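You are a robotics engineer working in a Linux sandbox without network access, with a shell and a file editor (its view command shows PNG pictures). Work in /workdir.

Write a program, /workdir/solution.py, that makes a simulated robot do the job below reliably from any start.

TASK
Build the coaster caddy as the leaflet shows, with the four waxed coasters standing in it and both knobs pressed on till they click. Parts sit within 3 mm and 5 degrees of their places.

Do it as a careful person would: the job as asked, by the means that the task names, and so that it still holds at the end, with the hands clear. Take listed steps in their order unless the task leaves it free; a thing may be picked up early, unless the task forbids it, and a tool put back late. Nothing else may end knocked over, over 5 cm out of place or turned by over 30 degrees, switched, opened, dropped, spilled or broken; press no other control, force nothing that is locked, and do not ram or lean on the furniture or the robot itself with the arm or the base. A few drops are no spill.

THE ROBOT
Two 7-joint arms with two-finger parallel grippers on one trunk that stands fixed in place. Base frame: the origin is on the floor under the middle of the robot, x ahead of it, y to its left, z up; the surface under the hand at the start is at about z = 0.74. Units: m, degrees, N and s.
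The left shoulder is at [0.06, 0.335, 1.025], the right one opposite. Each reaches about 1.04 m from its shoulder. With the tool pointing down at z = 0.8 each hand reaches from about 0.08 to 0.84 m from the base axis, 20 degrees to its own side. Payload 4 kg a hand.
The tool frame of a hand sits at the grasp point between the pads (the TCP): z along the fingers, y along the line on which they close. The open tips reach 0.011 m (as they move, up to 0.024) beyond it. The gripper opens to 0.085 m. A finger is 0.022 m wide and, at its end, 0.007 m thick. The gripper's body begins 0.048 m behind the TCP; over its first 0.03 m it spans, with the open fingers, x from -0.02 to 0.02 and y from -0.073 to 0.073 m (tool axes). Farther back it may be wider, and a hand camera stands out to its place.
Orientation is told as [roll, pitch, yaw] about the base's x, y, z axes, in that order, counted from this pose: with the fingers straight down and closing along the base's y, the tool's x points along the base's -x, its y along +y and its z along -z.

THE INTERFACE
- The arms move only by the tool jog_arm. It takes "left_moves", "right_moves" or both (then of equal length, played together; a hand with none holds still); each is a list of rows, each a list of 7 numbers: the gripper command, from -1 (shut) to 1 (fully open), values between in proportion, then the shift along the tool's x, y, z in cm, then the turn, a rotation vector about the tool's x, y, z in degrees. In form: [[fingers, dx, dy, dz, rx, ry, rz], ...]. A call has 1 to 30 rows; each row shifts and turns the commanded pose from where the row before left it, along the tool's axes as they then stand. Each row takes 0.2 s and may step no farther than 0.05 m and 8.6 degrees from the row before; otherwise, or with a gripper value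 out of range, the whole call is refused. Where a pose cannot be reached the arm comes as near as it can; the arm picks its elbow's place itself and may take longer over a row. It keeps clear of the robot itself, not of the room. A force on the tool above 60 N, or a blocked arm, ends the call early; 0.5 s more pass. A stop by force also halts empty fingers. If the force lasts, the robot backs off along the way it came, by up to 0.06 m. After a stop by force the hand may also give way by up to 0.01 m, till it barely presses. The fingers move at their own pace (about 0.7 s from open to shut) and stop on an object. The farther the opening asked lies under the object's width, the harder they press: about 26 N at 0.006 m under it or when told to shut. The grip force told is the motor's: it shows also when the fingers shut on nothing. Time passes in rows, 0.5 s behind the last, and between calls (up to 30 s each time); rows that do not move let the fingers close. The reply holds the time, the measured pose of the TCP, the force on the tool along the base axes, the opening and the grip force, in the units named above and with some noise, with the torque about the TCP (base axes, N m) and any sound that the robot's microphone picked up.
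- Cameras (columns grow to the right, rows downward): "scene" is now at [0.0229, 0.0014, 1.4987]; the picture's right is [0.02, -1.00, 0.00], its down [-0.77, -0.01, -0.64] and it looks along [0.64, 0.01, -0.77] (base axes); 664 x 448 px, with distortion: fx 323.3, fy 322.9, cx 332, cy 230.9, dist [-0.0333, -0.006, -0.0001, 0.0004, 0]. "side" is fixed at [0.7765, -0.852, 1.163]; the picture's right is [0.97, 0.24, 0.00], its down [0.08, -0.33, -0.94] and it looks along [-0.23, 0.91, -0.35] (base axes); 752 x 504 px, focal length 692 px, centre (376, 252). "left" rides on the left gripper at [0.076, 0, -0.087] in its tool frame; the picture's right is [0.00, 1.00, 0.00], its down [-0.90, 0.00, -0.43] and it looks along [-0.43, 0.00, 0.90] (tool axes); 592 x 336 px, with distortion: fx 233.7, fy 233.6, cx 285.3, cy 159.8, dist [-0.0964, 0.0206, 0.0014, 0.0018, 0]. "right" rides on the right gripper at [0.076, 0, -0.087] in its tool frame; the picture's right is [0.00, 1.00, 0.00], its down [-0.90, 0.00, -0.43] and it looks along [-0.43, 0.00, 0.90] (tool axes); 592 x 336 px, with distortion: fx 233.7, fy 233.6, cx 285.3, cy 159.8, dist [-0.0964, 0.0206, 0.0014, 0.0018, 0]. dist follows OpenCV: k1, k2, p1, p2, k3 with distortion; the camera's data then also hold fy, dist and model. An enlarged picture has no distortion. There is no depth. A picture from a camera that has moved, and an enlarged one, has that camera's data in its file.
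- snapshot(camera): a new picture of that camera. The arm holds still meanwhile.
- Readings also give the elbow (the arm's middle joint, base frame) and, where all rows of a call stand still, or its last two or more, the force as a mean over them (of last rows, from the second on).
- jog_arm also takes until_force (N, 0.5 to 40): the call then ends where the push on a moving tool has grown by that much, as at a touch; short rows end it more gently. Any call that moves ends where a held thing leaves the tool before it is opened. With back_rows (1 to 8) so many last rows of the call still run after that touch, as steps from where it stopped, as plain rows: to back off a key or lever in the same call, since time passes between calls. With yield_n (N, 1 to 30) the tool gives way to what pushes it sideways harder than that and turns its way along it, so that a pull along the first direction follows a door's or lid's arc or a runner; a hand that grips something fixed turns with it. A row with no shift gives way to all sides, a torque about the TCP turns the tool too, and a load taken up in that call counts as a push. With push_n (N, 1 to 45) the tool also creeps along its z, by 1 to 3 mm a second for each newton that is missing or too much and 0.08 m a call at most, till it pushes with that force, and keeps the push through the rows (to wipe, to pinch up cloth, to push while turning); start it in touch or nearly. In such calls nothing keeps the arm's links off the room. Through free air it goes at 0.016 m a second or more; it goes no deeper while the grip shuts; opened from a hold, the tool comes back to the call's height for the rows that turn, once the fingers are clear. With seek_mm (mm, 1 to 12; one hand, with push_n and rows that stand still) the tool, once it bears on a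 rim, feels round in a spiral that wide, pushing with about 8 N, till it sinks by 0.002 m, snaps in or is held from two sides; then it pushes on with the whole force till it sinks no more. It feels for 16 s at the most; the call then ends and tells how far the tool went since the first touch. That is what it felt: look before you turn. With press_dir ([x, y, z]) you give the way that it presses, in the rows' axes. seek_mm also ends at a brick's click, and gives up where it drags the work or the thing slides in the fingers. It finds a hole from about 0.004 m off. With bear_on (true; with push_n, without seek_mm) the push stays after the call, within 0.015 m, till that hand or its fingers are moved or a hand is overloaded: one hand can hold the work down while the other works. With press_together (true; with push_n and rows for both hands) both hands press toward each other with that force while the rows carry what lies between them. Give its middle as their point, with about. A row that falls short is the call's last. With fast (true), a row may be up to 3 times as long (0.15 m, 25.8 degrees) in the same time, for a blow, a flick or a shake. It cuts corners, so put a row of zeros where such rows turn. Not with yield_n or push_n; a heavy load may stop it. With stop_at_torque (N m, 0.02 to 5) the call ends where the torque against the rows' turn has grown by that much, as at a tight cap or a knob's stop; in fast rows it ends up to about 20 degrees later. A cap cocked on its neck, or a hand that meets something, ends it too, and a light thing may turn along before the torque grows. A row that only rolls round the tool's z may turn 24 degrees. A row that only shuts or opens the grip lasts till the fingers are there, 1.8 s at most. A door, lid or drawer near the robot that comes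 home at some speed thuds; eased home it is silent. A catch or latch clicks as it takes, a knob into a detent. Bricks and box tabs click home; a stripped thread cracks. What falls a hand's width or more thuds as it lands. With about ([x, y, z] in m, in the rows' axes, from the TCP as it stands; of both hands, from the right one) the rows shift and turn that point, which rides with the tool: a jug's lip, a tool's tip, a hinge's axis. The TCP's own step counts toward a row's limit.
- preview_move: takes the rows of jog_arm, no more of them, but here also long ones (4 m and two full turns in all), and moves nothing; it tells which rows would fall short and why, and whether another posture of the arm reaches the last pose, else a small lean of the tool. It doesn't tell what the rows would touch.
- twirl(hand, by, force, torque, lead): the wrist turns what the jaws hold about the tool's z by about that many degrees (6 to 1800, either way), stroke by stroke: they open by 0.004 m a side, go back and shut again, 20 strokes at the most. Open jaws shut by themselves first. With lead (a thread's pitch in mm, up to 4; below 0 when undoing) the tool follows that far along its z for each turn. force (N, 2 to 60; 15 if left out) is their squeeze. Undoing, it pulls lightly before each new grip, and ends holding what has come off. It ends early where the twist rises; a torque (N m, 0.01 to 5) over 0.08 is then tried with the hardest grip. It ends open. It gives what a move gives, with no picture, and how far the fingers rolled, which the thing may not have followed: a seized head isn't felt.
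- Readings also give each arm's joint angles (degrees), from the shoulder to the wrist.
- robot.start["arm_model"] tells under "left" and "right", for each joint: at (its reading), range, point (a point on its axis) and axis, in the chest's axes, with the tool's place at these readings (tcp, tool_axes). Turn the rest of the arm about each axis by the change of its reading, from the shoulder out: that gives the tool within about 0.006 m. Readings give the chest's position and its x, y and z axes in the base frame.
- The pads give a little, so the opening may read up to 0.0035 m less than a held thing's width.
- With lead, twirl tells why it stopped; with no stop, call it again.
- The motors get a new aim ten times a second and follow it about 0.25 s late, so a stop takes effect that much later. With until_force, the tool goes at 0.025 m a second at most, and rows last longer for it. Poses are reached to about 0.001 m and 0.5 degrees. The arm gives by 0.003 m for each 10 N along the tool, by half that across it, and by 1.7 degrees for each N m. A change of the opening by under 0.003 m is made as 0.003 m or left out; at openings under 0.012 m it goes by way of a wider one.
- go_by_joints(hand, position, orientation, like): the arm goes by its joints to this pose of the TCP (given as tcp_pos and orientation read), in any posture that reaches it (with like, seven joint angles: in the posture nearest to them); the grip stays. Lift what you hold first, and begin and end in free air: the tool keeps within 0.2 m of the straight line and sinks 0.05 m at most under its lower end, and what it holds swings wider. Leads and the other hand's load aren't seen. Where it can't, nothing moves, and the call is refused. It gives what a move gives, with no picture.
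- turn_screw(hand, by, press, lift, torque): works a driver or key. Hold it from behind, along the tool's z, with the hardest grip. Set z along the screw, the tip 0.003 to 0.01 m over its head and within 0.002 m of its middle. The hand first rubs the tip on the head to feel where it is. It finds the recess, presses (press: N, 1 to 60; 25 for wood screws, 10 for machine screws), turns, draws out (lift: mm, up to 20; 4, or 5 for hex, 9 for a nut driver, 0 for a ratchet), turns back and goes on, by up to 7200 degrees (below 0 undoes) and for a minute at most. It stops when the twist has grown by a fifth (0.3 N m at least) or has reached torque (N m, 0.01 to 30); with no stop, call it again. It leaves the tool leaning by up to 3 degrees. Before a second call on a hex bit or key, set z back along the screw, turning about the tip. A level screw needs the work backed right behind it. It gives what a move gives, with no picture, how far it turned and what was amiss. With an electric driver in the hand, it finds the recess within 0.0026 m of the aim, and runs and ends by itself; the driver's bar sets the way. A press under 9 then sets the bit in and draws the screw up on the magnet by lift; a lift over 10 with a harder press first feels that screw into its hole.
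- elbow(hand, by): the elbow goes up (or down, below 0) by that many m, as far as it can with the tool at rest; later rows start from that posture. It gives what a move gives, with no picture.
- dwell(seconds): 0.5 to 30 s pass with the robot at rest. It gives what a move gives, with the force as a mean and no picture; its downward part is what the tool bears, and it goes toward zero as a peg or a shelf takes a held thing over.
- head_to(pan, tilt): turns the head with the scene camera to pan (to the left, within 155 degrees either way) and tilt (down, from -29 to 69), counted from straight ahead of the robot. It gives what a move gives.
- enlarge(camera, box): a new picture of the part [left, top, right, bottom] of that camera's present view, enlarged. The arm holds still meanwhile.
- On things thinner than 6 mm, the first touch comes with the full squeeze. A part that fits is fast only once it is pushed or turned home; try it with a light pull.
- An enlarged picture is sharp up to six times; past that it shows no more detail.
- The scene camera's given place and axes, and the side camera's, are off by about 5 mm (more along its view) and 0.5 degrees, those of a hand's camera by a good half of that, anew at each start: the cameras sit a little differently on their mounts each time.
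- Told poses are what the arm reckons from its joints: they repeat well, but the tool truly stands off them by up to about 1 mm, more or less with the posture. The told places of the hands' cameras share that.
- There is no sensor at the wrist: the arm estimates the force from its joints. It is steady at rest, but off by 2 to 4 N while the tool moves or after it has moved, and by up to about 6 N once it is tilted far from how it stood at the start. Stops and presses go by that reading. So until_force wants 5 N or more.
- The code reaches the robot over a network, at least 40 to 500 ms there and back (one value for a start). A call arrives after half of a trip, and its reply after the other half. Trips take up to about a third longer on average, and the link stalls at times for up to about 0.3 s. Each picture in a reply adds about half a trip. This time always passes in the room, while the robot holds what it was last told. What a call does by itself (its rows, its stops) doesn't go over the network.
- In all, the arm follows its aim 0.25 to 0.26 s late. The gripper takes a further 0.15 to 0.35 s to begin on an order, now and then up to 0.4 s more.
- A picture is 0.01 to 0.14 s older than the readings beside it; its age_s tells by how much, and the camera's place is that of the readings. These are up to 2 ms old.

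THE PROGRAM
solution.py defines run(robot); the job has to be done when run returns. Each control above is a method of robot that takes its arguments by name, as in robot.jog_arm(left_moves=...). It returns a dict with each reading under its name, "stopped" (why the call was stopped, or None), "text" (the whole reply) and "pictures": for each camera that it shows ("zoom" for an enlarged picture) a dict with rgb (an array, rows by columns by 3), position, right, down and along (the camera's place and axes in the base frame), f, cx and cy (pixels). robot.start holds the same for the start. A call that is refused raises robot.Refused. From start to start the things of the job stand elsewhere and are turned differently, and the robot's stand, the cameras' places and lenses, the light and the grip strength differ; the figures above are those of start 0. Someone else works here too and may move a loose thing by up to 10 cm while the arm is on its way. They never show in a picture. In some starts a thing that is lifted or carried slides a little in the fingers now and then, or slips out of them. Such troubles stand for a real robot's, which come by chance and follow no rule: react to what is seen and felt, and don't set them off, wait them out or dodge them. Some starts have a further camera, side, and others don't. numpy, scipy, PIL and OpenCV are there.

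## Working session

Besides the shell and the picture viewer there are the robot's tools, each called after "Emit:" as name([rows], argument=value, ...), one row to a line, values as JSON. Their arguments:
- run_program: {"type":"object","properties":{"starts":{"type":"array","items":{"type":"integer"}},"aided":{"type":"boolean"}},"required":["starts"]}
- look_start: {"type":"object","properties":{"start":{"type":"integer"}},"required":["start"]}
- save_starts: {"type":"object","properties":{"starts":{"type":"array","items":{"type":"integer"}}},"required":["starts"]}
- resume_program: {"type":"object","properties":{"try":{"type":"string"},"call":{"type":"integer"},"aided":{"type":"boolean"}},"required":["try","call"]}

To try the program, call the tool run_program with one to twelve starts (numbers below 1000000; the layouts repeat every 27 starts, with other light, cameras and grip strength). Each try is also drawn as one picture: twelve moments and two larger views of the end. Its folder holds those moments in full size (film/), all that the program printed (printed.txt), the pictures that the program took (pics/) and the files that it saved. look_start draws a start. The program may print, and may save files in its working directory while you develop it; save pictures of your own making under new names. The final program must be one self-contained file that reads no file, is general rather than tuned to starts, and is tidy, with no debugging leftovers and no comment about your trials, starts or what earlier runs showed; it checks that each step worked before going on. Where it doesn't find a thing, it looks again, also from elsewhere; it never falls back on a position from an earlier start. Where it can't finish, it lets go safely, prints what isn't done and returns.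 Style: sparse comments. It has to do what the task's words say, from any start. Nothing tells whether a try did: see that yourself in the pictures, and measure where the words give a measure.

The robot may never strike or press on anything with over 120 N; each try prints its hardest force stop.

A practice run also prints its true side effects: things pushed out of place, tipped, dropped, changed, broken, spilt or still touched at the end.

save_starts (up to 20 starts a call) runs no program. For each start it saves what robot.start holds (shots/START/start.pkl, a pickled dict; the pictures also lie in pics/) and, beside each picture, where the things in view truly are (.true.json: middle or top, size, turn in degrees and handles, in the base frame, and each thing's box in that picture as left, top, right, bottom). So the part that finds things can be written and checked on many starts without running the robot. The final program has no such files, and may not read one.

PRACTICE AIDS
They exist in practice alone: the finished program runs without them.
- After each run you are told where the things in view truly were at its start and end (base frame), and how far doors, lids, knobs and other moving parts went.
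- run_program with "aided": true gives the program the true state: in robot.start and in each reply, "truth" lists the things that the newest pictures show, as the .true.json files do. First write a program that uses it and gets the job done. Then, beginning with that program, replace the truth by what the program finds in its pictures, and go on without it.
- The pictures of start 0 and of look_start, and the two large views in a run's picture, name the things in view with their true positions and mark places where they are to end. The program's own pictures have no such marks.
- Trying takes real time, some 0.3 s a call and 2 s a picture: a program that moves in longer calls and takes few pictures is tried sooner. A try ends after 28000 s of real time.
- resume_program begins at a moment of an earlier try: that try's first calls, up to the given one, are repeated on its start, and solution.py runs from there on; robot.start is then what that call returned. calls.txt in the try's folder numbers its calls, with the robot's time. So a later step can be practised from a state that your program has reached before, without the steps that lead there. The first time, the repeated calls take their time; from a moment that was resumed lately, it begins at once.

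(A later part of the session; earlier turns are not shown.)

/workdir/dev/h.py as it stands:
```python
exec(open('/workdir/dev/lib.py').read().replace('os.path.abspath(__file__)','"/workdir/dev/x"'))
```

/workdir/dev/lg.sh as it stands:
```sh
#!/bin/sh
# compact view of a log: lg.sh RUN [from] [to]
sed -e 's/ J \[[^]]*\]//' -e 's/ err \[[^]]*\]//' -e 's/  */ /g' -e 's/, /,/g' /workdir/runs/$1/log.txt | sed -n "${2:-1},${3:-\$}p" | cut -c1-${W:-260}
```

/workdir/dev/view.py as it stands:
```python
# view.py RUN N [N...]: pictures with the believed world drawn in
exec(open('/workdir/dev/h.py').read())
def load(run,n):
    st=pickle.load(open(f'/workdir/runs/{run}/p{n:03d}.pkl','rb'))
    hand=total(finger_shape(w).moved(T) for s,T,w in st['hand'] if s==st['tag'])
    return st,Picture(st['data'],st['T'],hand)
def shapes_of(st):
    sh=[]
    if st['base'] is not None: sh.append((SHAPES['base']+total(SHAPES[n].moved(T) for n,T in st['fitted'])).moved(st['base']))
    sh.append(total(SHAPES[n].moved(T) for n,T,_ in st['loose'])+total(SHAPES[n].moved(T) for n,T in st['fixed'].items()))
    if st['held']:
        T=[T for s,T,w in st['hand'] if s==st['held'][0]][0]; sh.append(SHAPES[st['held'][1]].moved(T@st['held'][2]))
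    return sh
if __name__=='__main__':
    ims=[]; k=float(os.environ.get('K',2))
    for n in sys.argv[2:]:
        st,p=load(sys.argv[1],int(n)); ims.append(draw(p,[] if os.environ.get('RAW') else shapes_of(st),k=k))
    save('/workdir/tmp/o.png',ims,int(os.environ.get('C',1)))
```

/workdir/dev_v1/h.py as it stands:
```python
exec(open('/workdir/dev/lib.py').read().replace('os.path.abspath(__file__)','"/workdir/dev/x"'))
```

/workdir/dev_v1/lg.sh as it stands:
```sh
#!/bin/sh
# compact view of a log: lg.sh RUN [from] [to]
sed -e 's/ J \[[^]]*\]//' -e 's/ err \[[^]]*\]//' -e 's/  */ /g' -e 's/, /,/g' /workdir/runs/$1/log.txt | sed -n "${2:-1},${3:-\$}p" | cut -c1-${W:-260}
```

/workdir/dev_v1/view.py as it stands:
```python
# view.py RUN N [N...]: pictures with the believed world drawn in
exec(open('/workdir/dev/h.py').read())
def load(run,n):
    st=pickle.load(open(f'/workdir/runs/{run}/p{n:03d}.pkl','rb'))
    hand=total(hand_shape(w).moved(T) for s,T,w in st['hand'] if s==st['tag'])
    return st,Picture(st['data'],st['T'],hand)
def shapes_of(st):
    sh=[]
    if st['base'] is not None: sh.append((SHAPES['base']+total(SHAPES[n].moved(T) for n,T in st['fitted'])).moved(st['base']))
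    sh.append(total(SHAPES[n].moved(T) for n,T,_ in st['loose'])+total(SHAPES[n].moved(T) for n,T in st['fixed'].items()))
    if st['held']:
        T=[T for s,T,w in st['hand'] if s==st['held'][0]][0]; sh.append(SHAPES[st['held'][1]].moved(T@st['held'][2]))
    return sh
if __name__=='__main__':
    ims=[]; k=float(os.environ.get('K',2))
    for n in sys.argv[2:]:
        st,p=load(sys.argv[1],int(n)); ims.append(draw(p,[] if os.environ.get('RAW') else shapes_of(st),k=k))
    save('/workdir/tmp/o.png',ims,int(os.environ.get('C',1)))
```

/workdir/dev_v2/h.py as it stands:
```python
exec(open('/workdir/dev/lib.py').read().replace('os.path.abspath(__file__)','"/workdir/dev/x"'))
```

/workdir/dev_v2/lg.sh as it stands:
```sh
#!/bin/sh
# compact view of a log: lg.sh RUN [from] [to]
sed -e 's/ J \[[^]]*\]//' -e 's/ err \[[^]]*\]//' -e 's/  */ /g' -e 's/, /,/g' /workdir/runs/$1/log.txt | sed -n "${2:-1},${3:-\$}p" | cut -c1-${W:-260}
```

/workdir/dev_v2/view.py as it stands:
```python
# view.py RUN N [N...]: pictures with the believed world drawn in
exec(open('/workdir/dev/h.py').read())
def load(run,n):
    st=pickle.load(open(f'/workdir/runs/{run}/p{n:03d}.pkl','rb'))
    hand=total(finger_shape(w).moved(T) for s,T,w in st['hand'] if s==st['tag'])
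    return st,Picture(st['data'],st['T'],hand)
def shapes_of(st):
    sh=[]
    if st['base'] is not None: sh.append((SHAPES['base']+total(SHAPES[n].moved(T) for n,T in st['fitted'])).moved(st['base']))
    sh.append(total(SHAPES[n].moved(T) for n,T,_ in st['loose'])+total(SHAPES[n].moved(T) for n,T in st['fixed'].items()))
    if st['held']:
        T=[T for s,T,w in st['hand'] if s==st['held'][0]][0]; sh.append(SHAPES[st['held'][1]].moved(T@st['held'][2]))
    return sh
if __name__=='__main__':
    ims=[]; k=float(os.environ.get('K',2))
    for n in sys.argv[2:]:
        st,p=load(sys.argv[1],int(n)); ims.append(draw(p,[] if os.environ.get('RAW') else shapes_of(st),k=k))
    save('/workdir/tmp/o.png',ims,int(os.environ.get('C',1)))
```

View /workdir/tmp/o.png

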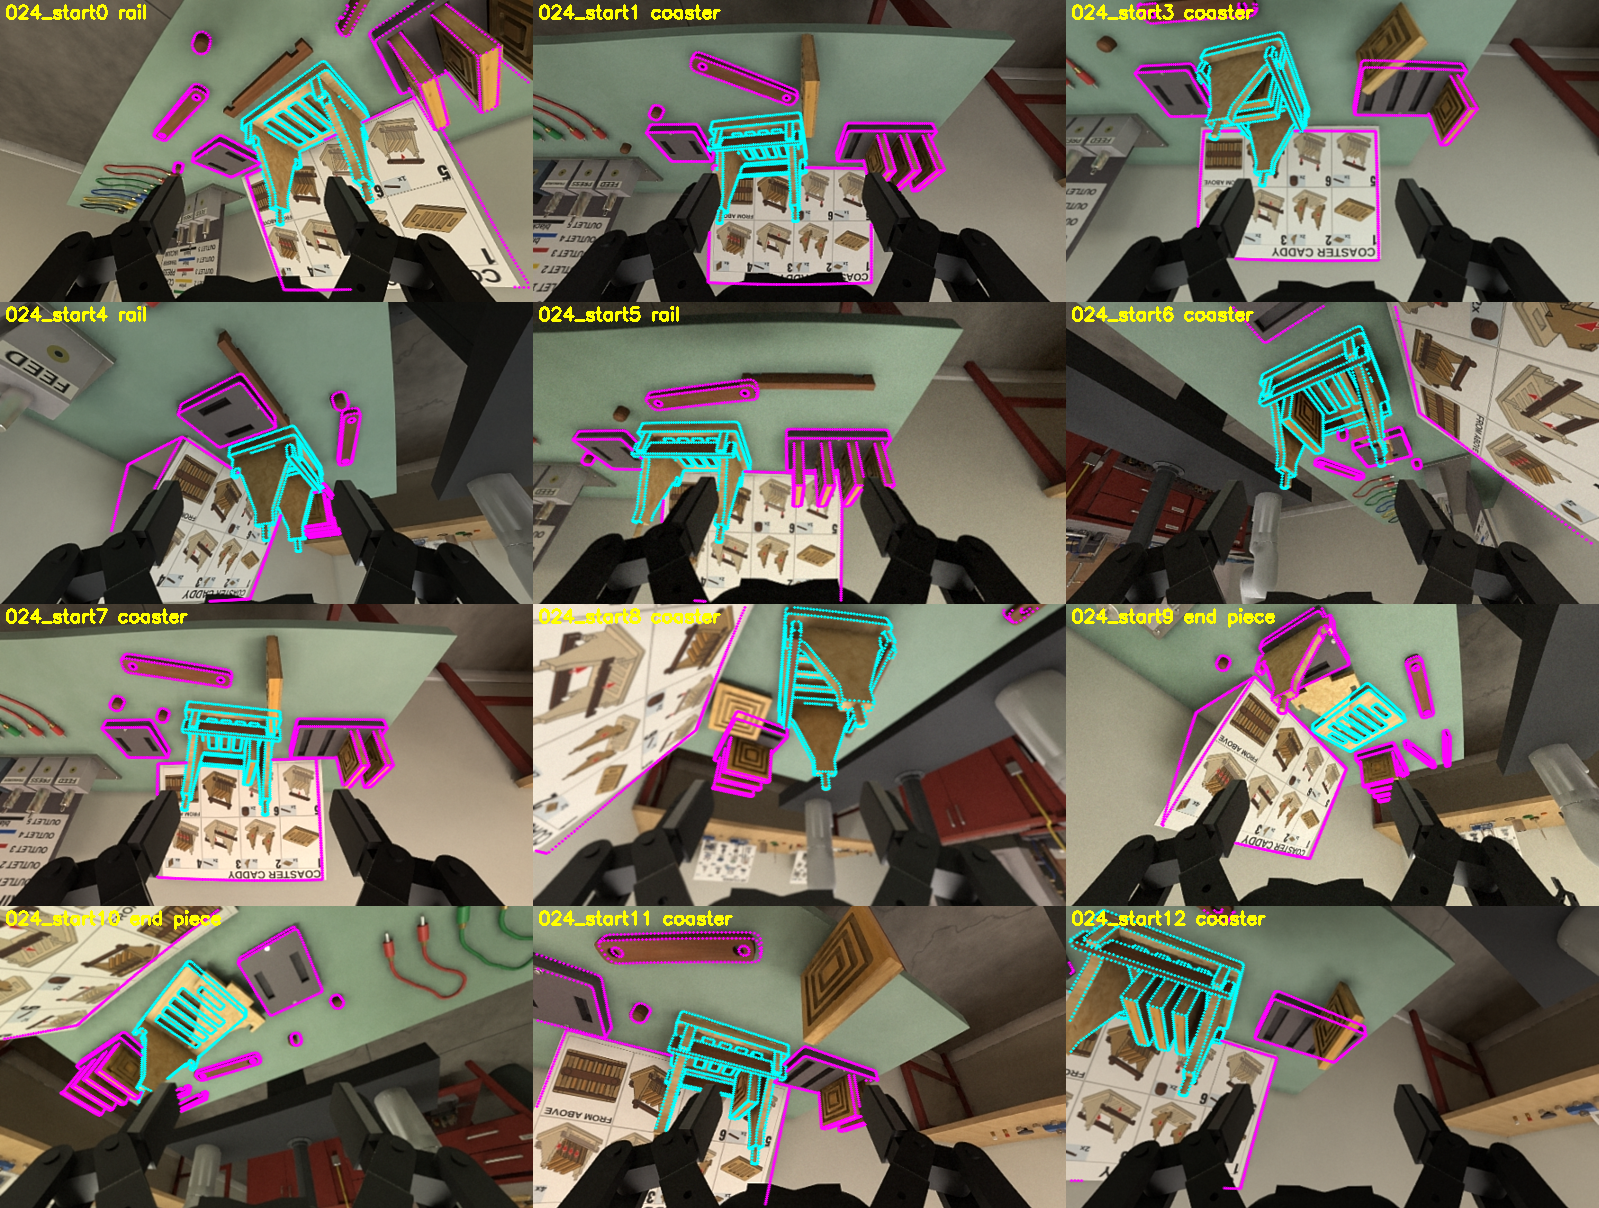

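```bash
cd /workdir && f() { grep -n -e PLAN -e " at \[" -e SLIDE -e "HELD" -e "true caddy rail" -e "true waxed" -e sits_right -e TROUBLE -e "held \[" runs/$1/log.txt | sed -e 's/  */ /g' | cut -c1-170; }; f 024_start8 | awk '/PLAN rail/{p=1} p' | sed -e 's/^[0-9]*: [0-9]* at \[/[/' | awk '/^\[/{printf "%s ",$0;next}{print "\n"$0}' | grep -v '^$'; echo; f 024_start3 | awk '/PLAN rail/{p=1} p' | sed -e 's/^[0-9]*: [0-9]* at \[/[/' | awk '/^\[/{printf "%s ",$0;next}{print "\n"$0}' | grep -v '^$' | head -36
```

```text
79: 97 PLAN rail right cost 1.47 part (311.8 31.4 740.0 | [ 0. 0. 76.3]) grip (0.0 0.0 30.9 | [ 0. 0. 180.]) rock 9 seat (0.0 55.0 16.0 | [0. 0. 0.]) 0
95: 115 SLIDE [ 0.39 0.26 -5.52 0.01 0.46 0.14]
97: 115 HELD true-believed [ 8.2 -0.6 6.1] tilt 3
102: 127 held [ 0. -0.01 -0. -0.01 0. -0.02]
104: 127 HELD true-believed [ 7.3 -0.6 6.3] tilt 3
[ 0.46 -0.27] h 26.8 [ 0.14 -0.01] h 18.6 [0.27 0.27] h 14.8 [ 0.6 -0.22] h 7.6 [ 1.36 -0.06] h 1.6 
120: 143 fit sits_right sup 0.89 m 0.67 n 88 chg [ 0.05 -0.04 -0.18 0.01 0.04 0.11] (352.8 -192.2 775.8 | [ 0. 0. 115.4])
124: 143 true caddy rail [ 8.2 55.4 35. ] yaw -0.2 tilt 0
127: 145 PLAN rail right cost 0.61 part (257.4 29.4 740.0 | [ 0. 0. 96.3]) grip (0.0 0.0 29.0 | [ 0. 0. 180.]) rock 0 seat (0.0 -55.0 16.0 | [0. 0. 0.]) 0
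140: 160 held [ 0. -0.19 -0. 0.01 0. 0.15]
142: 160 HELD true-believed [1. 0.1 0.2] tilt 3
146: 167 held [ 0. -0.07 -0. 0. 0. 0.17]
148: 168 HELD true-believed [ 0.7 -0. -0.1] tilt 3
[ 0.33 -0.34] h 26.0 [ 0.46 -0.29] h 19.0 [ 0. -0.44] h 15.2 [-0.23 -0.05] h 11.6 [ 1.51 -0.15] h 7.9 [1.8 0.22] h 7.8 [ 0.67 -0.46] h 8.0 [ 1.5 -0.14] h 7.8 [ 1.97 -0.12] h 8.1 [ 1.81 -0.32] h 7.8 [ 1.98 -0.13] h 8.0 [ 2.57 -0.12] h 8.1 [ 3.03 -0.49] h 7.9 [ 4.01 -0.12] h 8.2 [ 3.85 -0.03] h 8.5 [ 4.17 -0.07] h 8.2 [4.24 0.04] h 8.3 [ 4.77 -0.21] h 8.1 [5.25 0. ] h 8.6 [5.91 0.21] h 8.6 [5.95 0.22] h 8.4 [ 6.23 -0.05] h 8.9 [ 7.14 -0.5 ] h 8.6 [ 7.29 -0.54] h 8.6 [7.23 0.04] h 8.6 [ 7.33 -0.1 ] h 8.6 [ 7.29 -0.19] h 8.6 [ 7.2 -0.15] h 8.6 [ 7.15 -0.24] h 8.6 [ 7.06 -0.2 ] h 8.6 [ 6.97 -0.15] h 8.6 [ 6.84 -0.2 ] h 8.6 [ 6.84 -0.2 ] h 8.6 [ 6.92 -0.02] h 8.5 [ 6.8 -0.18] h 8.9 [ 7.97 -0.35] h 8.7 [ 8.03 -0.35] h 8.7 [8.2 0.01] h 8.7 [8.2 0.06] h 8.7 [ 8.16 -0.03] h 8.7 [ 8.16 -0.03] h 8.7 
234: 241 SLIDE [-0. 0.46 -9.94 -0.04 2.85 -0.29]
236: 241 HELD true-believed [-0.3 -0.1 9.4] tilt 10
240: 246 held [ 0. 0.07 0. 0. 0. -0.11]
242: 246 HELD true-believed [-0.1 -0.5 9.4] tilt 8
[ 0.15 -0.05] h 26.5 [ 0.06 -0.97] h 18.8 [-0.58 0.52] h 14.8 [ 0.64 -0.47] h 8.2 [0.49 0.43] h 0.6 
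258: 262 fit sits_right sup 0.95 m 0.75 n 88 chg [ 0.61 0.08 -0.43 -0.01 0.29 0.46] (454.1 -144.3 775.6 | [ -0. 0.3 115.7])
261: 262 true caddy rail [ 0.9 -54.9 33. ] yaw -179.2 tilt 5
263: 262 true caddy rail [ 6.8 56.1 35. ] yaw -0.2 tilt 0
266: 266 PLAN coaster right cost 2.19 part (435.7 11.2 745.0 | [0. 0. 0.1]) grip (43.2 -0.0 102.6 | [ 0. -20. 180.]) rock 0 seat (39.0 0.0 -14.0 | [ 0. 0. -90.]) 2
277: 281 TROUBLE the coaster slipped out

75: 107 PLAN rail right cost 3.03 part (391.3 209.2 740.0 | [ 0. 0. 97.4]) grip (-25.0 0.0 29.0 | [ 0. 0. 180.]) rock 0 seat (0.0 55.0 16.0 | [0. 0. 0.]) 0
87: 128 held [-0. 0.12 0. -0.01 0. 0.01]
89: 128 HELD true-believed [ 0. -0.2 0.1] tilt 3
93: 138 held [ 0. -0.04 -0. 0. 0. -0.02]
95: 138 HELD true-believed [ 0. -0.3 0.1] tilt 3
[-0.73 0.37] h 24.8 [-0.14 0.25] h 18.3 [0.03 0.66] h 15.3 [-1.2 -0.46] h 6.5 [1.79 0.71] h 3.1 [-0.51 0.6 ] h 2.4 [-1.35 0.01] h 1.0 
115: 156 fit sits_right sup 0.99 m 0.83 n 82 chg [-0.08 -0.46 0.15 0.08 0.03 0.05] (515.2 13.4 776.1 | [ 0.1 0. 11.2])
118: 156 true caddy rail [-0.4 54.2 31. ] yaw 179.9 tilt 3
122: 159 PLAN rail right cost 2.03 part (435.8 165.3 740.0 | [ 0. 0. 103.9]) grip (4.4 -0.0 32.0 | [ 0. -12. 180.]) rock 9 seat (0.0 -55.0 16.0 | [0. 0. 0.]) 0
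141: 191 held [-0. 0.12 0. -0. -0. -0.02]
143: 191 HELD true-believed [ 1.4 -0.1 0.4] tilt 3
[-0.37 -0.14] h 26.0 [-0.04 0. ] h 18.6 [-0.08 -0.2 ] h 13.3 [0.91 0.15] h 9.4 [-0.4 0.2] h 9.4 [ 0.7 -0.07] h 8.9 [ 0.05 -0.03] h 8.5 [ 0.01 -0.16] h 8.7 [-0.18 -0.17] h 8.6 [ 0.29 -0.15] h 8.5 [-0.06 -0.09] h 8.5 [ 0.35 -0.07] h 8.4 [-0.04 -0.27] h 3.3 [0.77 0.03] h -1.2 
177: 218 fit sits_right sup 0.96 m 0.73 n 90 chg [ 0.17 -0.24 -0.71 0.04 0.74 -0.05] (536.3 -94.4 775.3 | [ 0. 0.7 11. ])
180: 218 true caddy rail [-0.1 54.3 31. ] yaw 179.9 tilt 3
182: 218 true caddy rail [ 1.9 -55.1 27. ] yaw 179.9 tilt 0
185: 222 PLAN coaster right cost 2.31 part (534.9 157.8 745.0 | [ 0. 0. -0.1]) grip (-43.2 0.0 102.6 | [ 0. -20. 0.]) rock 0 seat (-39.0 0.0 -14.0 | [ 0. 0. -90.]) -2
197: 237 held [ 0. 0.06 0. 0.06 -0. -0.09]
199: 237 HELD true-believed [-0.7 0.5 -0.4] tilt 88
[-0.26 0.02] h 58.2 [ 0.57 -0.59] h 20.7 [ 0.24 -0.22] h 14.1 [ 0.21 -0.53] h 0.2 
213: 249 fit sits_right sup 0.99 m 0.83 n 77 chg [-0.15 0.06 0.2 -0.15 -0.09 0.13] (487.0 -47.6 746.2 | [ -0.2 -0.1 -78.9])
215: 249 true waxed coaster [-37.8 0.6 33. ] yaw -90.0 tilt 90
217: 249 true caddy rail [-0.5 56.5 31. ] yaw 180.0 tilt 3
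219: 249 true caddy rail [ 1.5 -53.9 27. ] yaw 180.0 tilt 0
222: 251 PLAN coaster right cost 4.12 part (535.0 203.8 745.0 | [ 0. 0. -0.1]) grip (-43.2 0.0 102.6 | [ 0. -20. 0.]) rock 0 seat (-13.0 0.0 -14.0 | [ 0. 0. -90.]) -2
233: 268 held [-0. -0.24 -0. -0. 0. -0.11]
235: 268 HELD true-believed [ 0. 1.1 -0. ] tilt 89
239: 275 held [ 0. -0.12 0. -0.05 -0. -0.02]
241: 275 HELD true-believed [-0.3 0.1 0.3] tilt 88
[-0.27 -0.33] h 58.4 [ 0.19 -1.26] h 20.2 [-0.64 -0.6 ] h 14.1 [ 0.51 -0.63] h 0.4 
255: 288 fit sits_right sup 0.96 m 0.79 n 97 chg [-0.21 0.11 0.38 0.14 -0.19 0.06] (511.7 -42.0 746.4 | [ 0.1 -0.2 -78.9])
257: 288 true waxed coaster [-12.6 0.1 33. ] yaw -90.0 tilt 90
258: 288 true waxed coaster [-38.1 0. 33. ] yaw -90.0 tilt 90
260: 288 true caddy rail [ 0.2 55.7 31. ] yaw 180.0 tilt 3
262: 288 true caddy rail [ 1.2 -54.5 27. ] yaw 180.0 tilt 0
265: 291 PLAN coaster right cost 4.62 part (535.1 249.8 745.0 | [ 0. 0. -0.1]) grip (-43.2 0.0 102.6 | [ 0. -20. 0.]) rock 0 seat (13.0 0.0 -14.0 | [ 0. 0. -90.]) -2
276: 301 TROUBLE the coaster slipped out
```

```bash
cd /workdir && W=200 dev/lg.sh 024_start8 80 100; ls runs/024_start8/p0*.pkl | tr '\n' ' '
```

```text
 97 #47 t102 r 2 [0.43,-0.2299,0.9794] [0.1,-0.1,-155.2] F [0.7,1.2,0.5] w 0.0504 
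 99 #48 t105 r 9 [0.3006,0.0339,0.9802] [9.0,0.0,-103.6] F [2.4,0.7,1.5] w 0.0852 
 100 #50 snapshot right
 101 fit check_holders sup 0.83 m 0.59 n 424 chg [ 1.48 -0.01 -0.53 0.11 -0.27 -0.01] (435.6 80.2 759.5 | [ 0.1 -0.3 -0. ])
 101 fit check_base sup 0.63 m 0.43 n 390 chg [ 1.33 1.82 1.32 -0.2 -0.25 0.06] (404.3 -168.4 761.3 | [-0.2 -0.2 0.1])
 101 fit check_part sup 0.58 m 0.31 n 165 chg [ 1.33 0.38 0.09 -0.14 0.02 -1.31] (251.8 -446.4 740.1 | [-0.1 0. -1.3])
 101 fit check_part sup 0.42 m 0.32 n 26 chg [ 0.73 2.27 -0.12 -0. 0. 0. ] (460.3 -480.5 739.9 | [-0. 0. -0.])
 101 fit check_part sup 0.42 m 0.29 n 26 chg [ 0.73 3.79 -0.19 0. -0.01 0. ] (464.3 -478.9 739.8 | [ 0. -0. -0.])
 101 fit check_part sup 0.83 m 0.63 n 136 chg [-0.92 1.24 -0.02 -0.03 -0.11 0.88] (310.9 32.6 740.0 | [-0. -0.1 0.9])
 103 #51 t111 r 10 [0.2845,0.0382,0.919] [9.0,-0.1,-102.7] F [0.2,0.8,0.8] w 0.026 
 105 #52 t117 r 27 {'until_force': 10} [0.3038,0.0341,0.7903] [9.0,-0.2,-102.7] F [-1.0,0.3,0.9] w 0.026 
 107 #53 t118 r 4 {'until_force': 10} [0.3065,0.0337,0.7721] [9.0,-0.2,-102.7] F [-0.9,1.0,0.4] w 0.026 
 107 #54 t120 r 2 [0.3066,0.0337,0.7721] [9.0,-0.2,-102.7] F [-1.0,0.9,0.3] w 0.01 
 112 #55 t125 r 20 [0.288,-0.0989,0.8505] [-0.2,-3.1,-65.1] F [-0.2,0.2,0.7] w 0.01 
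 115 #57 snapshot right
 115 SLIDE [ 0.39 0.26 -5.52 0.01 0.46 0.14]
 115 fit check_base sup 0.72 m 0.59 n 152 chg [-1.78 -0.78 -0.02 -0. -0.02 -0.05] (402.6 -169.2 760.0 | [-0. -0. -0.])
 115 HELD true-believed [ 8.2 -0.6 6.1] tilt 3
 117 #58 t128 r 2 [0.2867,-0.1,0.8502] [-0.2,-3.1,-65.1] F [-0.6,-0.5,0.4] w 0.01 
 123 #59 t134 r 27 {'until_force': 9} [0.3519,-0.1905,0.8592] [0.0,-2.7,-65.1] F [1.0,0.9,2.7] w 0.01 
 124 #60 t135 r 1 {'until_force': 9} [0.3523,-0.1901,0.8547] [0.0,-2.6,-65.2] F [0.9,0.4,1.9] w 0.01 
runs/024_start8/p006.pkl runs/024_start8/p011.pkl runs/024_start8/p019.pkl runs/024_start8/p026.pkl runs/024_start8/p031.pkl runs/024_start8/p038.pkl runs/024_start8/p045.pkl runs/024_start8/p050.pkl runs/024_start8/p057.pkl runs/024_start8/p062.pkl runs/024_start8/p072.pkl runs/024_start8/p077.pkl runs/024_start8/p084.pkl runs/024_start8/p088.pkl 
```

```bash
cd /workdir && K=1.5 C=2 python3 dev/view.py 024_start8 50 57 62 72
```

```text
(no output)
```

View /workdir/tmp/o.png

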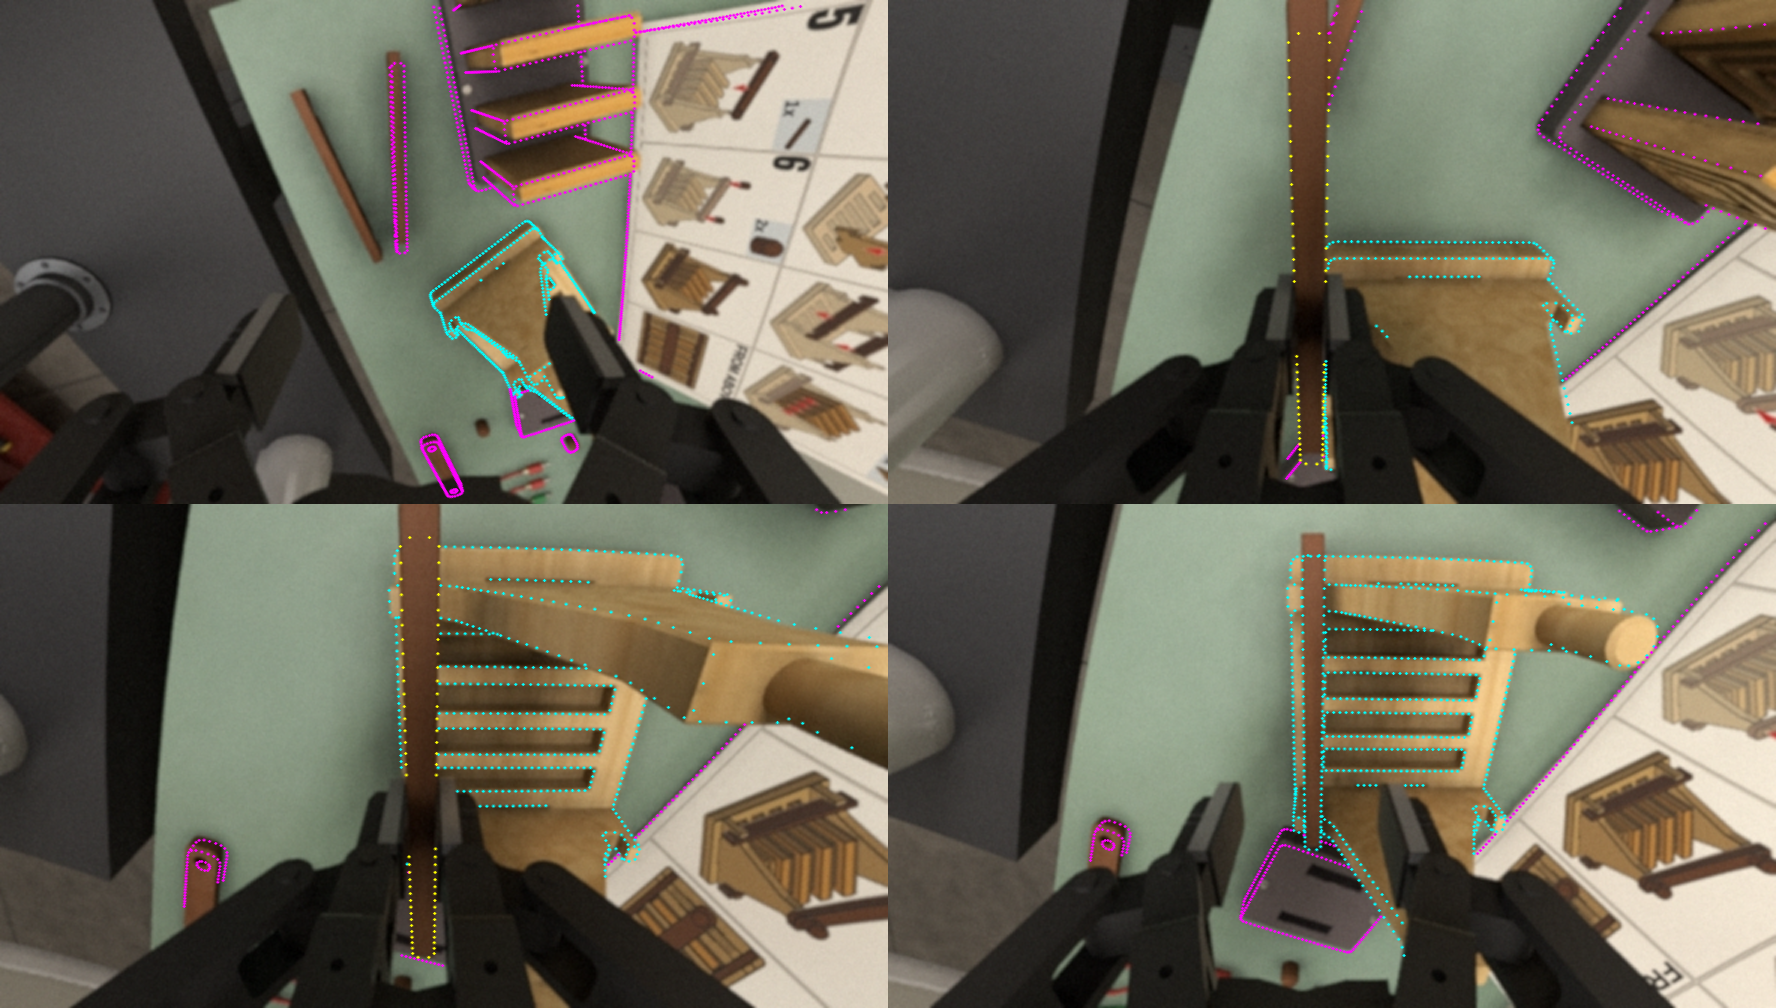

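```bash
cd /workdir && cat > dev/pk.sh <<'E'
#!/bin/sh
# pk.sh RUN PATTERN [lines]: pecks and checks from the first line that matches
grep -e PLAN -e " at \[" -e SLIDE -e HELD -e "true caddy" -e "true waxed" -e sits_right -e TROUBLE -e "held \[" -e snapshot -e LOCATED -e locate -e DROP -e NOTE /workdir/runs/$1/log.txt | sed -e 's/  */ /g' | cut -c1-170 | awk "/$2/{p=1} p" | sed -e 's/^ *[0-9]* at \[ */[/' | awk '/^\[/{printf "%s ",$0;next}{print "\n"$0}' | grep -v '^$' | head -${3:-40} | cut -c1-${W:-700}
E
chmod +x dev/pk.sh; dev/pk.sh 024_start11 "PLAN coaster" 50 | grep -v "true caddy"
```

```text
 200 PLAN coaster right cost 2.13 part (533.9 160.1 745.0 | [ 0. 0. -0.1]) grip (-43.2 0.0 102.6 | [ 0. -20. 0.]) rock 0 seat (39.0 0.0 -14.0 | [ 0. 0. -90.]) 2
 203 #108 snapshot right
 215 #116 snapshot right
 216 held [-0. -0.14 0. -0.11 0. 0.05]
 216 HELD true-believed [ 1.7 -0.3 0.4] tilt 92
[-0.33 -0.11] h 58.1 [0.24 1.1 ] h 20.7 [0.54 0.5 ] h 16.4 [0.24 0.01] h 14.2 [0.38 0.75] h 0.2 
 229 #126 snapshot right
 229 fit sits_right sup 0.87 m 0.65 n 97 chg [-0.1 -0.05 -0.81 0.1 1.38 -0.24] (529.6 70.7 745.2 | [ 0.1 1.4 -0.4])
 229 true waxed coaster [38.2 -2.3 33. ] yaw -89.8 tilt 90
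 231 PLAN coaster right cost 3.99 part (533.9 206.1 745.0 | [ 0. 0. -0.1]) grip (-43.2 0.0 102.6 | [ 0. -20. 0.]) rock 0 seat (13.0 0.0 -14.0 | [ 0. 0. -90.]) 2
 235 #131 snapshot right
 254 #139 snapshot right
 255 SLIDE [-11.24 -0.35 -9.56 -0.1 6.85 0.02]
 255 HELD true-believed [-52. -4.5 -22.8] tilt 88
 261 #143 snapshot right
 261 SLIDE [ 4.2 -0.22 2.19 -0.01 -2.61 -0.04]
 261 HELD true-believed [-71.3 -1.6 -14.8] tilt 90
[0.69 1.2 ] h 69.6 [-0.92 0.94] h 68.4 [2.49 1.26] h 68.7 [-2.32 0.87] h 66.3 [-4.19 1.51] h 65.7 [-0.06 0.12] h 65.8 [-5.2 1.03] h 64.5 [-1.33 0.54] h 64.8 [2.07 0.47] h 64.9 [-9.15 0.7 ] h 62.5 [-5.27 -0.21] h 61.7 [-8.06 1.25] h 61.5 [-6.87 -0.18] h 61.7 [-11.56 1.12] h 61.1 [-3.09 0.64] h 62.0 [-8.17 0.75] h 61.4 [-12.96 1.25] h 61.3 [-3.7 0.15] h 62.1 [-7.86 0.94] h 61.3 [-1.69 0.41] h 61.9 [-12.67 0.44] h 60.9 [-5.65 0.69] h 61.6 [-10.26 1.09] h 61.1 [-1.47 0.6 ] h 61.7 [-6.85 0.72] h 61.4 [-12.71 0.75] h 61.1 [-9.56 0.98] h 60.9 [-2.17 1.22] h 61.6 [-5.86 1. ] h 61.3 [-13.88 1.58] h 60.7 [-11.17 0.61] h 60.6 [-2.83 1.43] h 61.4 [-13.85 1.37] h 60.5 [-7.14 1.33] h 61.3 [-2.73 1.53] h 6
 328 #188 snapshot right
 328 SLIDE [-18.82 -0.16 -7.28 -0.04 11.07 0.03]
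 328 HELD true-believed [ 21.7 24.9 -59.9] tilt 90
 332 #192 snapshot right
 332 held [ 0. -0.04 0. -0. -0. -0. ]
 332 HELD true-believed [ -0.5 23.7 -71.3] tilt 90
[0.52 1.14] h 64.9 [-1.16 1.38] h 64.0 [3.49 0.99] h 64.4 [1.34 1.52] h 63.5 [-4.12 -0.37] h 61.7 [-3.64 0.93] h 61.2 [-0.63 1.18] h 61.5 [-7.96 0.11] h 60.4 [-8.15 0.52] h 60.4 [-8.04 1.02] h 60.3 [-7.82 1.12] h 60.2 [-7.93 1.12] h 60.3 [-8.03 1.22] h 60.3 [-7.83 1.02] h 60.3 [-7.94 1.22] h 60.3 [-7.84 1.22] h 60.3 [-8.04 1.02] h 60.2 [-7.92 1.22] h 60.2 [-7.93 1.32] h 60.3 [-8.03 1.12] h 60.2 [-8.11 1.32] h 60.1 [-8.13 1.42] h 60.2 [-8.13 1.42] h 60.2 [-8.11 1.52] h 60.1 [-8.23 1.42] h 60.2 [-8.21 1.63] h 60.1 [-8.23 1.42] h 60.2 [-8.43 1.53] h 60.2 [-8.32 1.63] h 60.2 [-8.2 1.73] h 60.0 [-8.32 1.73] h 60.1 [-8.4 1.73] h 60.1 [-8.42 1.73] h 60.2 [-8.62 1.73] h 60.1 [-8.5 1.93] h 60.0 [-8.6
 384 #237 snapshot right
 385 held [ 0. -0.04 0. -0.02 -0. -0. ]
 385 HELD true-believed [ -0.8 24.7 -70.9] tilt 90
[-0.49 1.11] h 61.5 [0.8 1.29] h 61.7 [-3.12 0.24] h 60.9 [2.92 1.06] h 61.4 [-2.09 1.13] h 60.8 [2.01 0.58] h 61.3 [4.78 1.43] h 61.7 [-5.71 0.68] h 60.5 [-1.31 0.82] h 61.1 [5.98 1.22] h 61.8 [-5.88 1.49] h 60.2 [-5.58 1.08] h 60.2 [-5.56 1.29] h 60.1 [-5.68 1.08] h 60.2 [-5.39 0.98] h 60.2 [-5.59 0.98] h 60.2 [-5.69 1.28] h 60.2 [-5.58 1.48] h 60.2 [-5.56 1.38] h 60.1 [-5.68 1.48] h 60.2 [-5.38 1.28] h 60.2 [-5.58 1.28] h 60.2 [-5.58 1.57] h 60.2 [-5.66 1.69] h 60.1 [-5.78 1.78] h 60.2 [-5.58 1.68] h 60.2 [-5.68 1.58] h 60.2 [-5.28 1.77] h 60.2 [-5.48 1.88] h 60.2 [-5.58 1.98] h 60.1 [-5.59 2.18] h 60.2 [-5.79 2.28] h 60.3 [-5.47 2.47] h 60.2 [-4.29 1.68] h 60.1 [-4.39 1.58] h 60.1 [-5.12
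 443 TROUBLE the coaster didn't go home
 452 PLAN coaster right cost 3.83 part (398.1 67.3 740.0 | [0. 0. 0.3]) grip (-43.2 0.0 102.6 | [ 0. -20. 0.]) rock 0 seat (13.0 0.0 -14.0 | [ 0. 0. -90.]) 2
 454 #288 snapshot right
 464 #296 snapshot left
 469 #302 snapshot left
 473 #307 snapshot left
 477 #312 snapshot left
```

```bash
cd /workdir && grep -n -A14 "#131 snapshot" runs/024_start11/log.txt | sed -e 's/ J \[[^]]*\]//' -e 's/  */ /g' | cut -c1-220; grep -A12 "#288 snapshot" runs/024_start11/log.txt | sed -e 's/ J \[[^]]*\]//' -e 's/  */ /g' | cut -c1-200; K=1.5 C=2 python3 dev/view.py 024_start11 131 139 143 288
```

```text
223: 235 #131 snapshot right
224- 235 fit check_base sup 0.82 m 0.59 n 765 chg [-0.56 0.63 -1.38 0.27 0.49 -0.03] (529.1 32.4 758.6 | [ 0.3 0.5 -0. ])
225- 235 fit check_part sup 0.97 m 0.80 n 93 chg [-0.61 1.47 0.39 0.01 0.01 -0.87] (533.3 207.6 745.4 | [ 0. 0. -0.9])
226- 236 #132 t279 r 4 [0.4905, 0.2083, 0.9585] [0.0, -20.0, -1.0] F [1.1, 0.9, 1.2] w 0.0304 
227- 239 #133 t284 r 23 {'until_force': 10} [0.4906, 0.2087, 0.848] [-0.1, -20.0, -1.0] F [-0.1, 0.5, 2.7] w 0.0304 
228- 240 #134 t286 r 2 [0.4906, 0.2086, 0.848] [-0.1, -20.0, -0.9] F [-0.5, -0.1, 2.6] w 0.0152 
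229- 246 #135 t292 r 27 [0.3468, 0.0733, 0.8769] [0.0, -20.0, -1.0] F [0.8, 2.4, -0.7] w 0.0156 
230- 250 #136 t295 r 13 [0.4672, 0.0334, 0.9228] [2.2, -25.1, -0.9] F [-4.0, 0.8, 4.8] w 0.0148 
231- 252 #137 t296 r 4 {'until_force': 9} [0.4777, 0.0427, 0.9186] [2.1, -25.5, -0.9] F [-3.3, 0.0, 9.3] w 0.0152 
232- 254 #139 snapshot right
233- 255 SLIDE [-11.24 -0.35 -9.56 -0.1 6.85 0.02]
234- 255 fit check_base sup 0.34 m 0.20 n 725 chg [-1.37 -0.02 0.58 0.31 -0.09 0.17] (527.7 32.4 760.6 | [ 0.3 -0.1 0.2])
235- 255 fit check_base sup 0.78 m 0.55 n 663 chg [ 2.81 -0.21 -1.24 0.43 0.62 -0.14] (555.9 32.3 758.8 | [0.4 0.6 1.5])
236- 255 HELD true-believed [-52. -4.5 -22.8] tilt 88
237- 258 #140 t299 r 3 [0.4824, 0.0398, 0.9225] [2.1, -25.2, -0.9] F [-1.7, 3.0, -0.6] w 0.0152 
 454 #288 snapshot right
 454 fit check_base sup 0.72 m 0.49 n 766 chg [ 0.59 -0.01 -2.72 0.23 0.18 0.2 ] (557.2 32.8 757.3 | [0.2 0.2 0.2])
 454 fit check_part sup 0.46 m 0.39 n 164 chg [-3.34 0.33 0.52 -0.14 -0.08 0.24] (389.1 -66.7 740.5 | [-0.1 -0.1 0.2])
 454 fit check_part sup 0.42 m 0.38 n 26 chg [ 0.83 -1.91 -0.1 -0. 0. 0. ] (513.4 -104.2 739.9 | [-0. 0. -0.])
 454 fit check_part sup 0.42 m 0.38 n 26 chg [ 2.65 -1.81 -0.07 -0. 0. 0. ] (513.3 -104.1 739.9 | [-0. 0. 0.])
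 454 fit check_part sup 0.43 m 0.40 n 28 chg [-1.87 4.02 -0.32 -0. 0. 0. ] (507.2 -302.8 739.7 | [-0. 0. -0.])
 454 fit check_part sup 0.43 m 0.39 n 28 chg [ 1.76 -1.45 -0.06 0. 0. 0. ] (506.8 -302.3 739.9 | [0. 0. 0.])
 454 fit check_part sup 0.38 m 0.27 n 104 chg [ 0.06 -0.04 -0.08 -0.02 0.05 0.24] (398.2 67.2 739.9 | [-0. 0. 0.2])
 454 fit check_part sup 0.37 m 0.27 n 150 chg [-0.52 0.44 -0.1 -0.05 0.02 -0.19] (389.5 71.6 739.9 | [-0.1 0. 7. ])
 455 #289 t559 r 1 [0.3539, 0.0669, 0.9023] [0.2, -19.9, 0.5] F [0.8, 0.9, 1.4] w 0.0852 
 458 #290 t565 r 27 [0.1374, -0.7174, 1.0709] [0.2, 0.8, -124.9] F [0.7, -0.5, 0.2] w 0.0852 
 458 #291 t566 r 1 [0.1295, -0.7509, 1.0791] [0.1, 0.2, -130.0] F [1.9, 0.7, -0.9] w 0.0852 
 459 #292 preview every row is in reach
```

View /workdir/tmp/o.png

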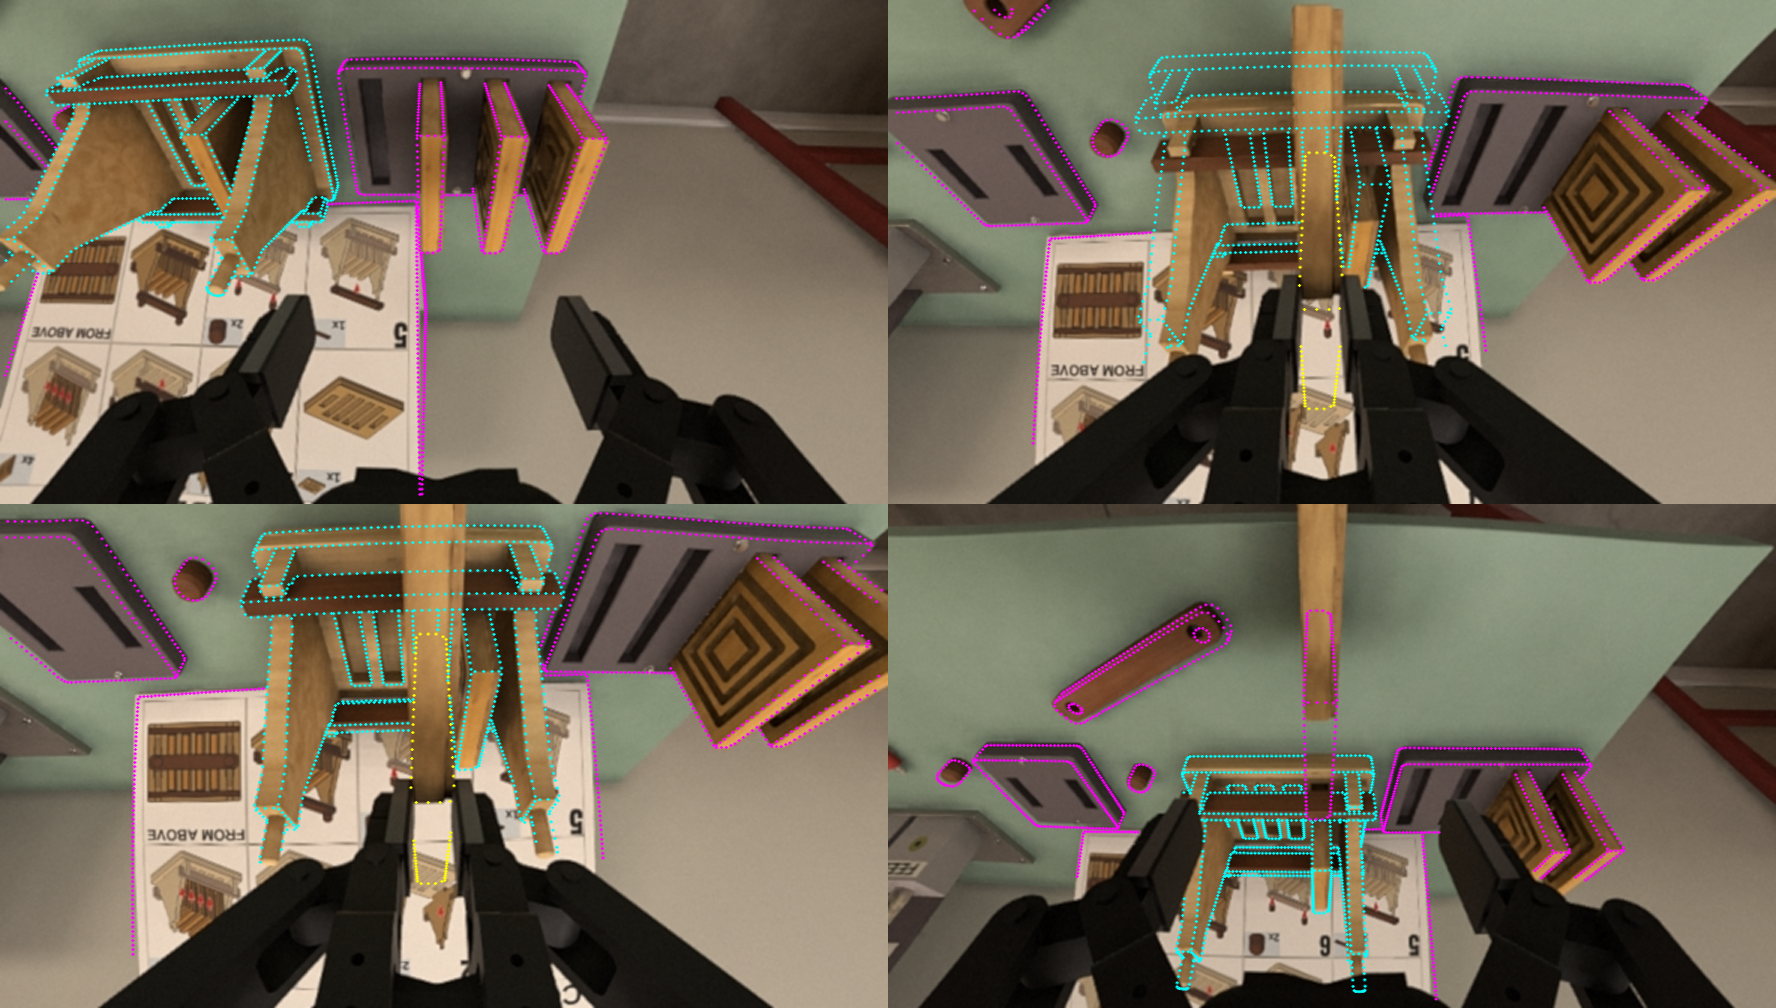

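```bash
cd /workdir && for f in runs/02[234]_*/log.txt; do awk -v f=$(basename $(dirname $f)) '/PLAN/{p=$3" "$4; g=$0; sub(/.*grip/,"",g); sub(/rock.*/,"",g)} /SLIDE/{s=$0; sub(/.*SLIDE/,"",s); w=1} /HELD/{ if(w){h=$0; sub(/.*believed/,"",h); print f,p,g,"slide",s,"err",h; w=0} }' $f; done | sed -e 's/  */ /g' | cut -c1-170
```

```text
022_start55 coaster right (-43.2 0.0 102.6 | [ 0. -20. 0.]) slide [ 1.34 0.58 -1.61 0.28 0.55 -0.06] err [-0.1 -1. 1.6] tilt 92
022_start57 rail right (4.4 -0.0 32.0 | [ 0. -12. 180.]) slide [-1.08 0.07 -2.53 0.02 -0.64 -0.08] err [ 0.8 -0.6 -0.3] tilt 2
022_start58 coaster right (-43.2 0.0 102.6 | [ 0. -20. 0.]) slide [ 0.51 -0.19 -6.24 -0.03 -0.49 -0.01] err [-0.4 -0.5 3.9] tilt 92
022_start60 end piece (0.0 0.0 123.0 | [ 0. 0. 180.]) slide [-2.48 -0.47 -3.82 -0.21 1.39 -0.08] err [-0.1 -0.1 2.4] tilt 0
022_start61 coaster right (-43.2 0.0 102.6 | [ 0. -20. 0.]) slide [-0.19 0.03 -4.53 -0.01 0.72 0.07] err [-1.1 0.1 2.7] tilt 92
022_start61 knob right (0.0 0.0 28.0 | [ 0. 0. 90.]) slide [ 0.13 -0.67 -2.95 -0. -0.01 0. ] err [ 0.1 -2.3 3.4] tilt 0
022_start61 knob right (0.0 0.0 28.0 | [ 0. 0. 90.]) slide [ 0.12 0.36 -3.46 -0. -0.03 0. ] err [ 0.1 -2. 3.5] tilt 0
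022_start64 rail right (0.0 0.0 29.0 | [ 0. 0. 180.]) slide [ 0.83 -0.06 -3.24 0.01 -0.11 0.12] err [ 0.3 -0.2 1. ] tilt 3
022_start65 end piece (0.0 0.0 123.0 | [0. 0. 0.]) slide [-0.11 0.03 -9.11 0.02 0.53 -0.03] err [-1.1 -0.4 1.6] tilt 0
022_start65 handle bar (0.0 0.0 26.5 | [0. 0. 0.]) slide [-0.08 0.08 -4.04 -0.05 -0.69 -0.09] err [-0.9 -0.3 0.9] tilt 0
022_start65 knob left (0.0 0.0 28.0 | [ 0. 0. 120.]) slide [-0.45 0.79 -4.21 -0.03 0.05 -0. ] err [ 1.3 -2.4 3.8] tilt 0
022_start65 knob right (-3.8 2.2 29.1 | [ -0. -12. -30.]) slide [ 1.87 -1.18 -3.65 -0.01 0.01 0. ] err [-3. 1.6 3.7] tilt 0
022_start67 knob right (2.2 3.8 29.1 | [ 0. -12. -120.]) slide [-0.84 -1.41 -2.89 -0. -0. 0. ] err [1.7 2.7 2.8] tilt 0
023_start55 end piece (0.0 0.0 123.0 | [0. 0. 0.]) slide [-0.29 0.14 -2.85 0. 0.8 -0.02] err [-0.2 -0.5 1.4] tilt 0
023_start55 knob right (0.0 0.0 28.0 | [ 0. 0. 180.]) slide [-1.8 -0.08 -3.63 -0.01 -0. -0. ] err [ 1.4 -0.3 3.6] tilt 0
023_start55 knob right (0.0 0.0 28.0 | [ 0. 0. -30.]) slide [ 1.28 -0.72 -4.23 -0.01 0. -0. ] err [-1.4 1. 4.5] tilt 0
023_start58 end piece (0.0 0.0 123.0 | [0. 0. 0.]) slide [ 0.35 0.42 -6.45 0.17 0.05 -0.04] err [ 0.1 -0. 0.1] tilt 0
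023_start58 coaster right (-43.2 0.0 102.6 | [ 0. -20. 0.]) slide [-1.13 -0.09 -7.04 0.01 0.93 -0. ] err [-1.2 0.1 3.8] tilt 92
023_start58 coaster right (-43.2 0.0 102.6 | [ 0. -20. 0.]) slide [ 4.46 -0.18 2.05 0. -2.82 -0.11] err [-1.3 0.2 3.6] tilt 92
023_start58 handle bar (0.0 0.0 26.5 | [0. 0. 0.]) slide [ 0.53 0.03 -4.22 0.01 -0.57 0.14] err [-0.7 -0.7 1.7] tilt 0
023_start58 knob right (0.0 0.0 28.0 | [ 0. 0. -120.]) slide [-1.47 -2.38 -2.84 0. 0. -0. ] err [1.1 1.6 2.3] tilt 0
023_start60 rail right (0.0 0.0 30.9 | [ 0. 0. 180.]) slide [ 2.21 -0.17 -8.9 0. -7.75 -0.01] err [-0.5 0.1 9.2] tilt 3
023_start60 knob right (-3.8 2.2 29.1 | [ -0. -12. -30.]) slide [ 2.15 -1.34 -3.39 0.01 -0. -0. ] err [-2.2 1.5 3.3] tilt 0
024_start11 coaster right (-43.2 0.0 102.6 | [ 0. -20. 0.]) slide [-11.24 -0.35 -9.56 -0.1 6.85 0.02] err [-52. -4.5 -22.8] tilt 88
024_start11 coaster right (-43.2 0.0 102.6 | [ 0. -20. 0.]) slide [ 4.2 -0.22 2.19 -0.01 -2.61 -0.04] err [-71.3 -1.6 -14.8] tilt 90
024_start11 coaster right (-43.2 0.0 102.6 | [ 0. -20. 0.]) slide [-18.82 -0.16 -7.28 -0.04 11.07 0.03] err [ 21.7 24.9 -59.9] tilt 90
024_start12 coaster right (-43.2 0.0 102.6 | [ 0. -20. 0.]) slide [ 1.04 -0.32 -3.83 -0.11 -0.34 -0.07] err [-0.6 -0.2 2.2] tilt 92
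024_start12 coaster right (-43.2 0.0 102.6 | [ 0. -20. 0.]) slide [-2.72 -0.18 3.62 -0.06 1.87 -0.03] err [2.2 0.2 0.3] tilt 92
024_start6 coaster left (-43.2 0.0 102.6 | [ 0. -20. 0.]) slide [-3.86 0.3 -3.29 0.15 3.37 0.02] err [-0.1 0.4 0.8] tilt 92
024_start7 end piece (0.0 0.0 123.0 | [ 0. 0. 180.]) slide [-0.39 0.5 -5.53 0.14 0.55 0.1 ] err [ 0.4 -0.5 -1.3] tilt 0
024_start8 rail right (0.0 0.0 30.9 | [ 0. 0. 180.]) slide [ 0.39 0.26 -5.52 0.01 0.46 0.14] err [ 8.2 -0.6 6.1] tilt 3
024_start8 rail right (0.0 0.0 29.0 | [ 0. 0. 180.]) slide [-0. 0.46 -9.94 -0.04 2.85 -0.29] err [-0.3 -0.1 9.4] tilt 10
```

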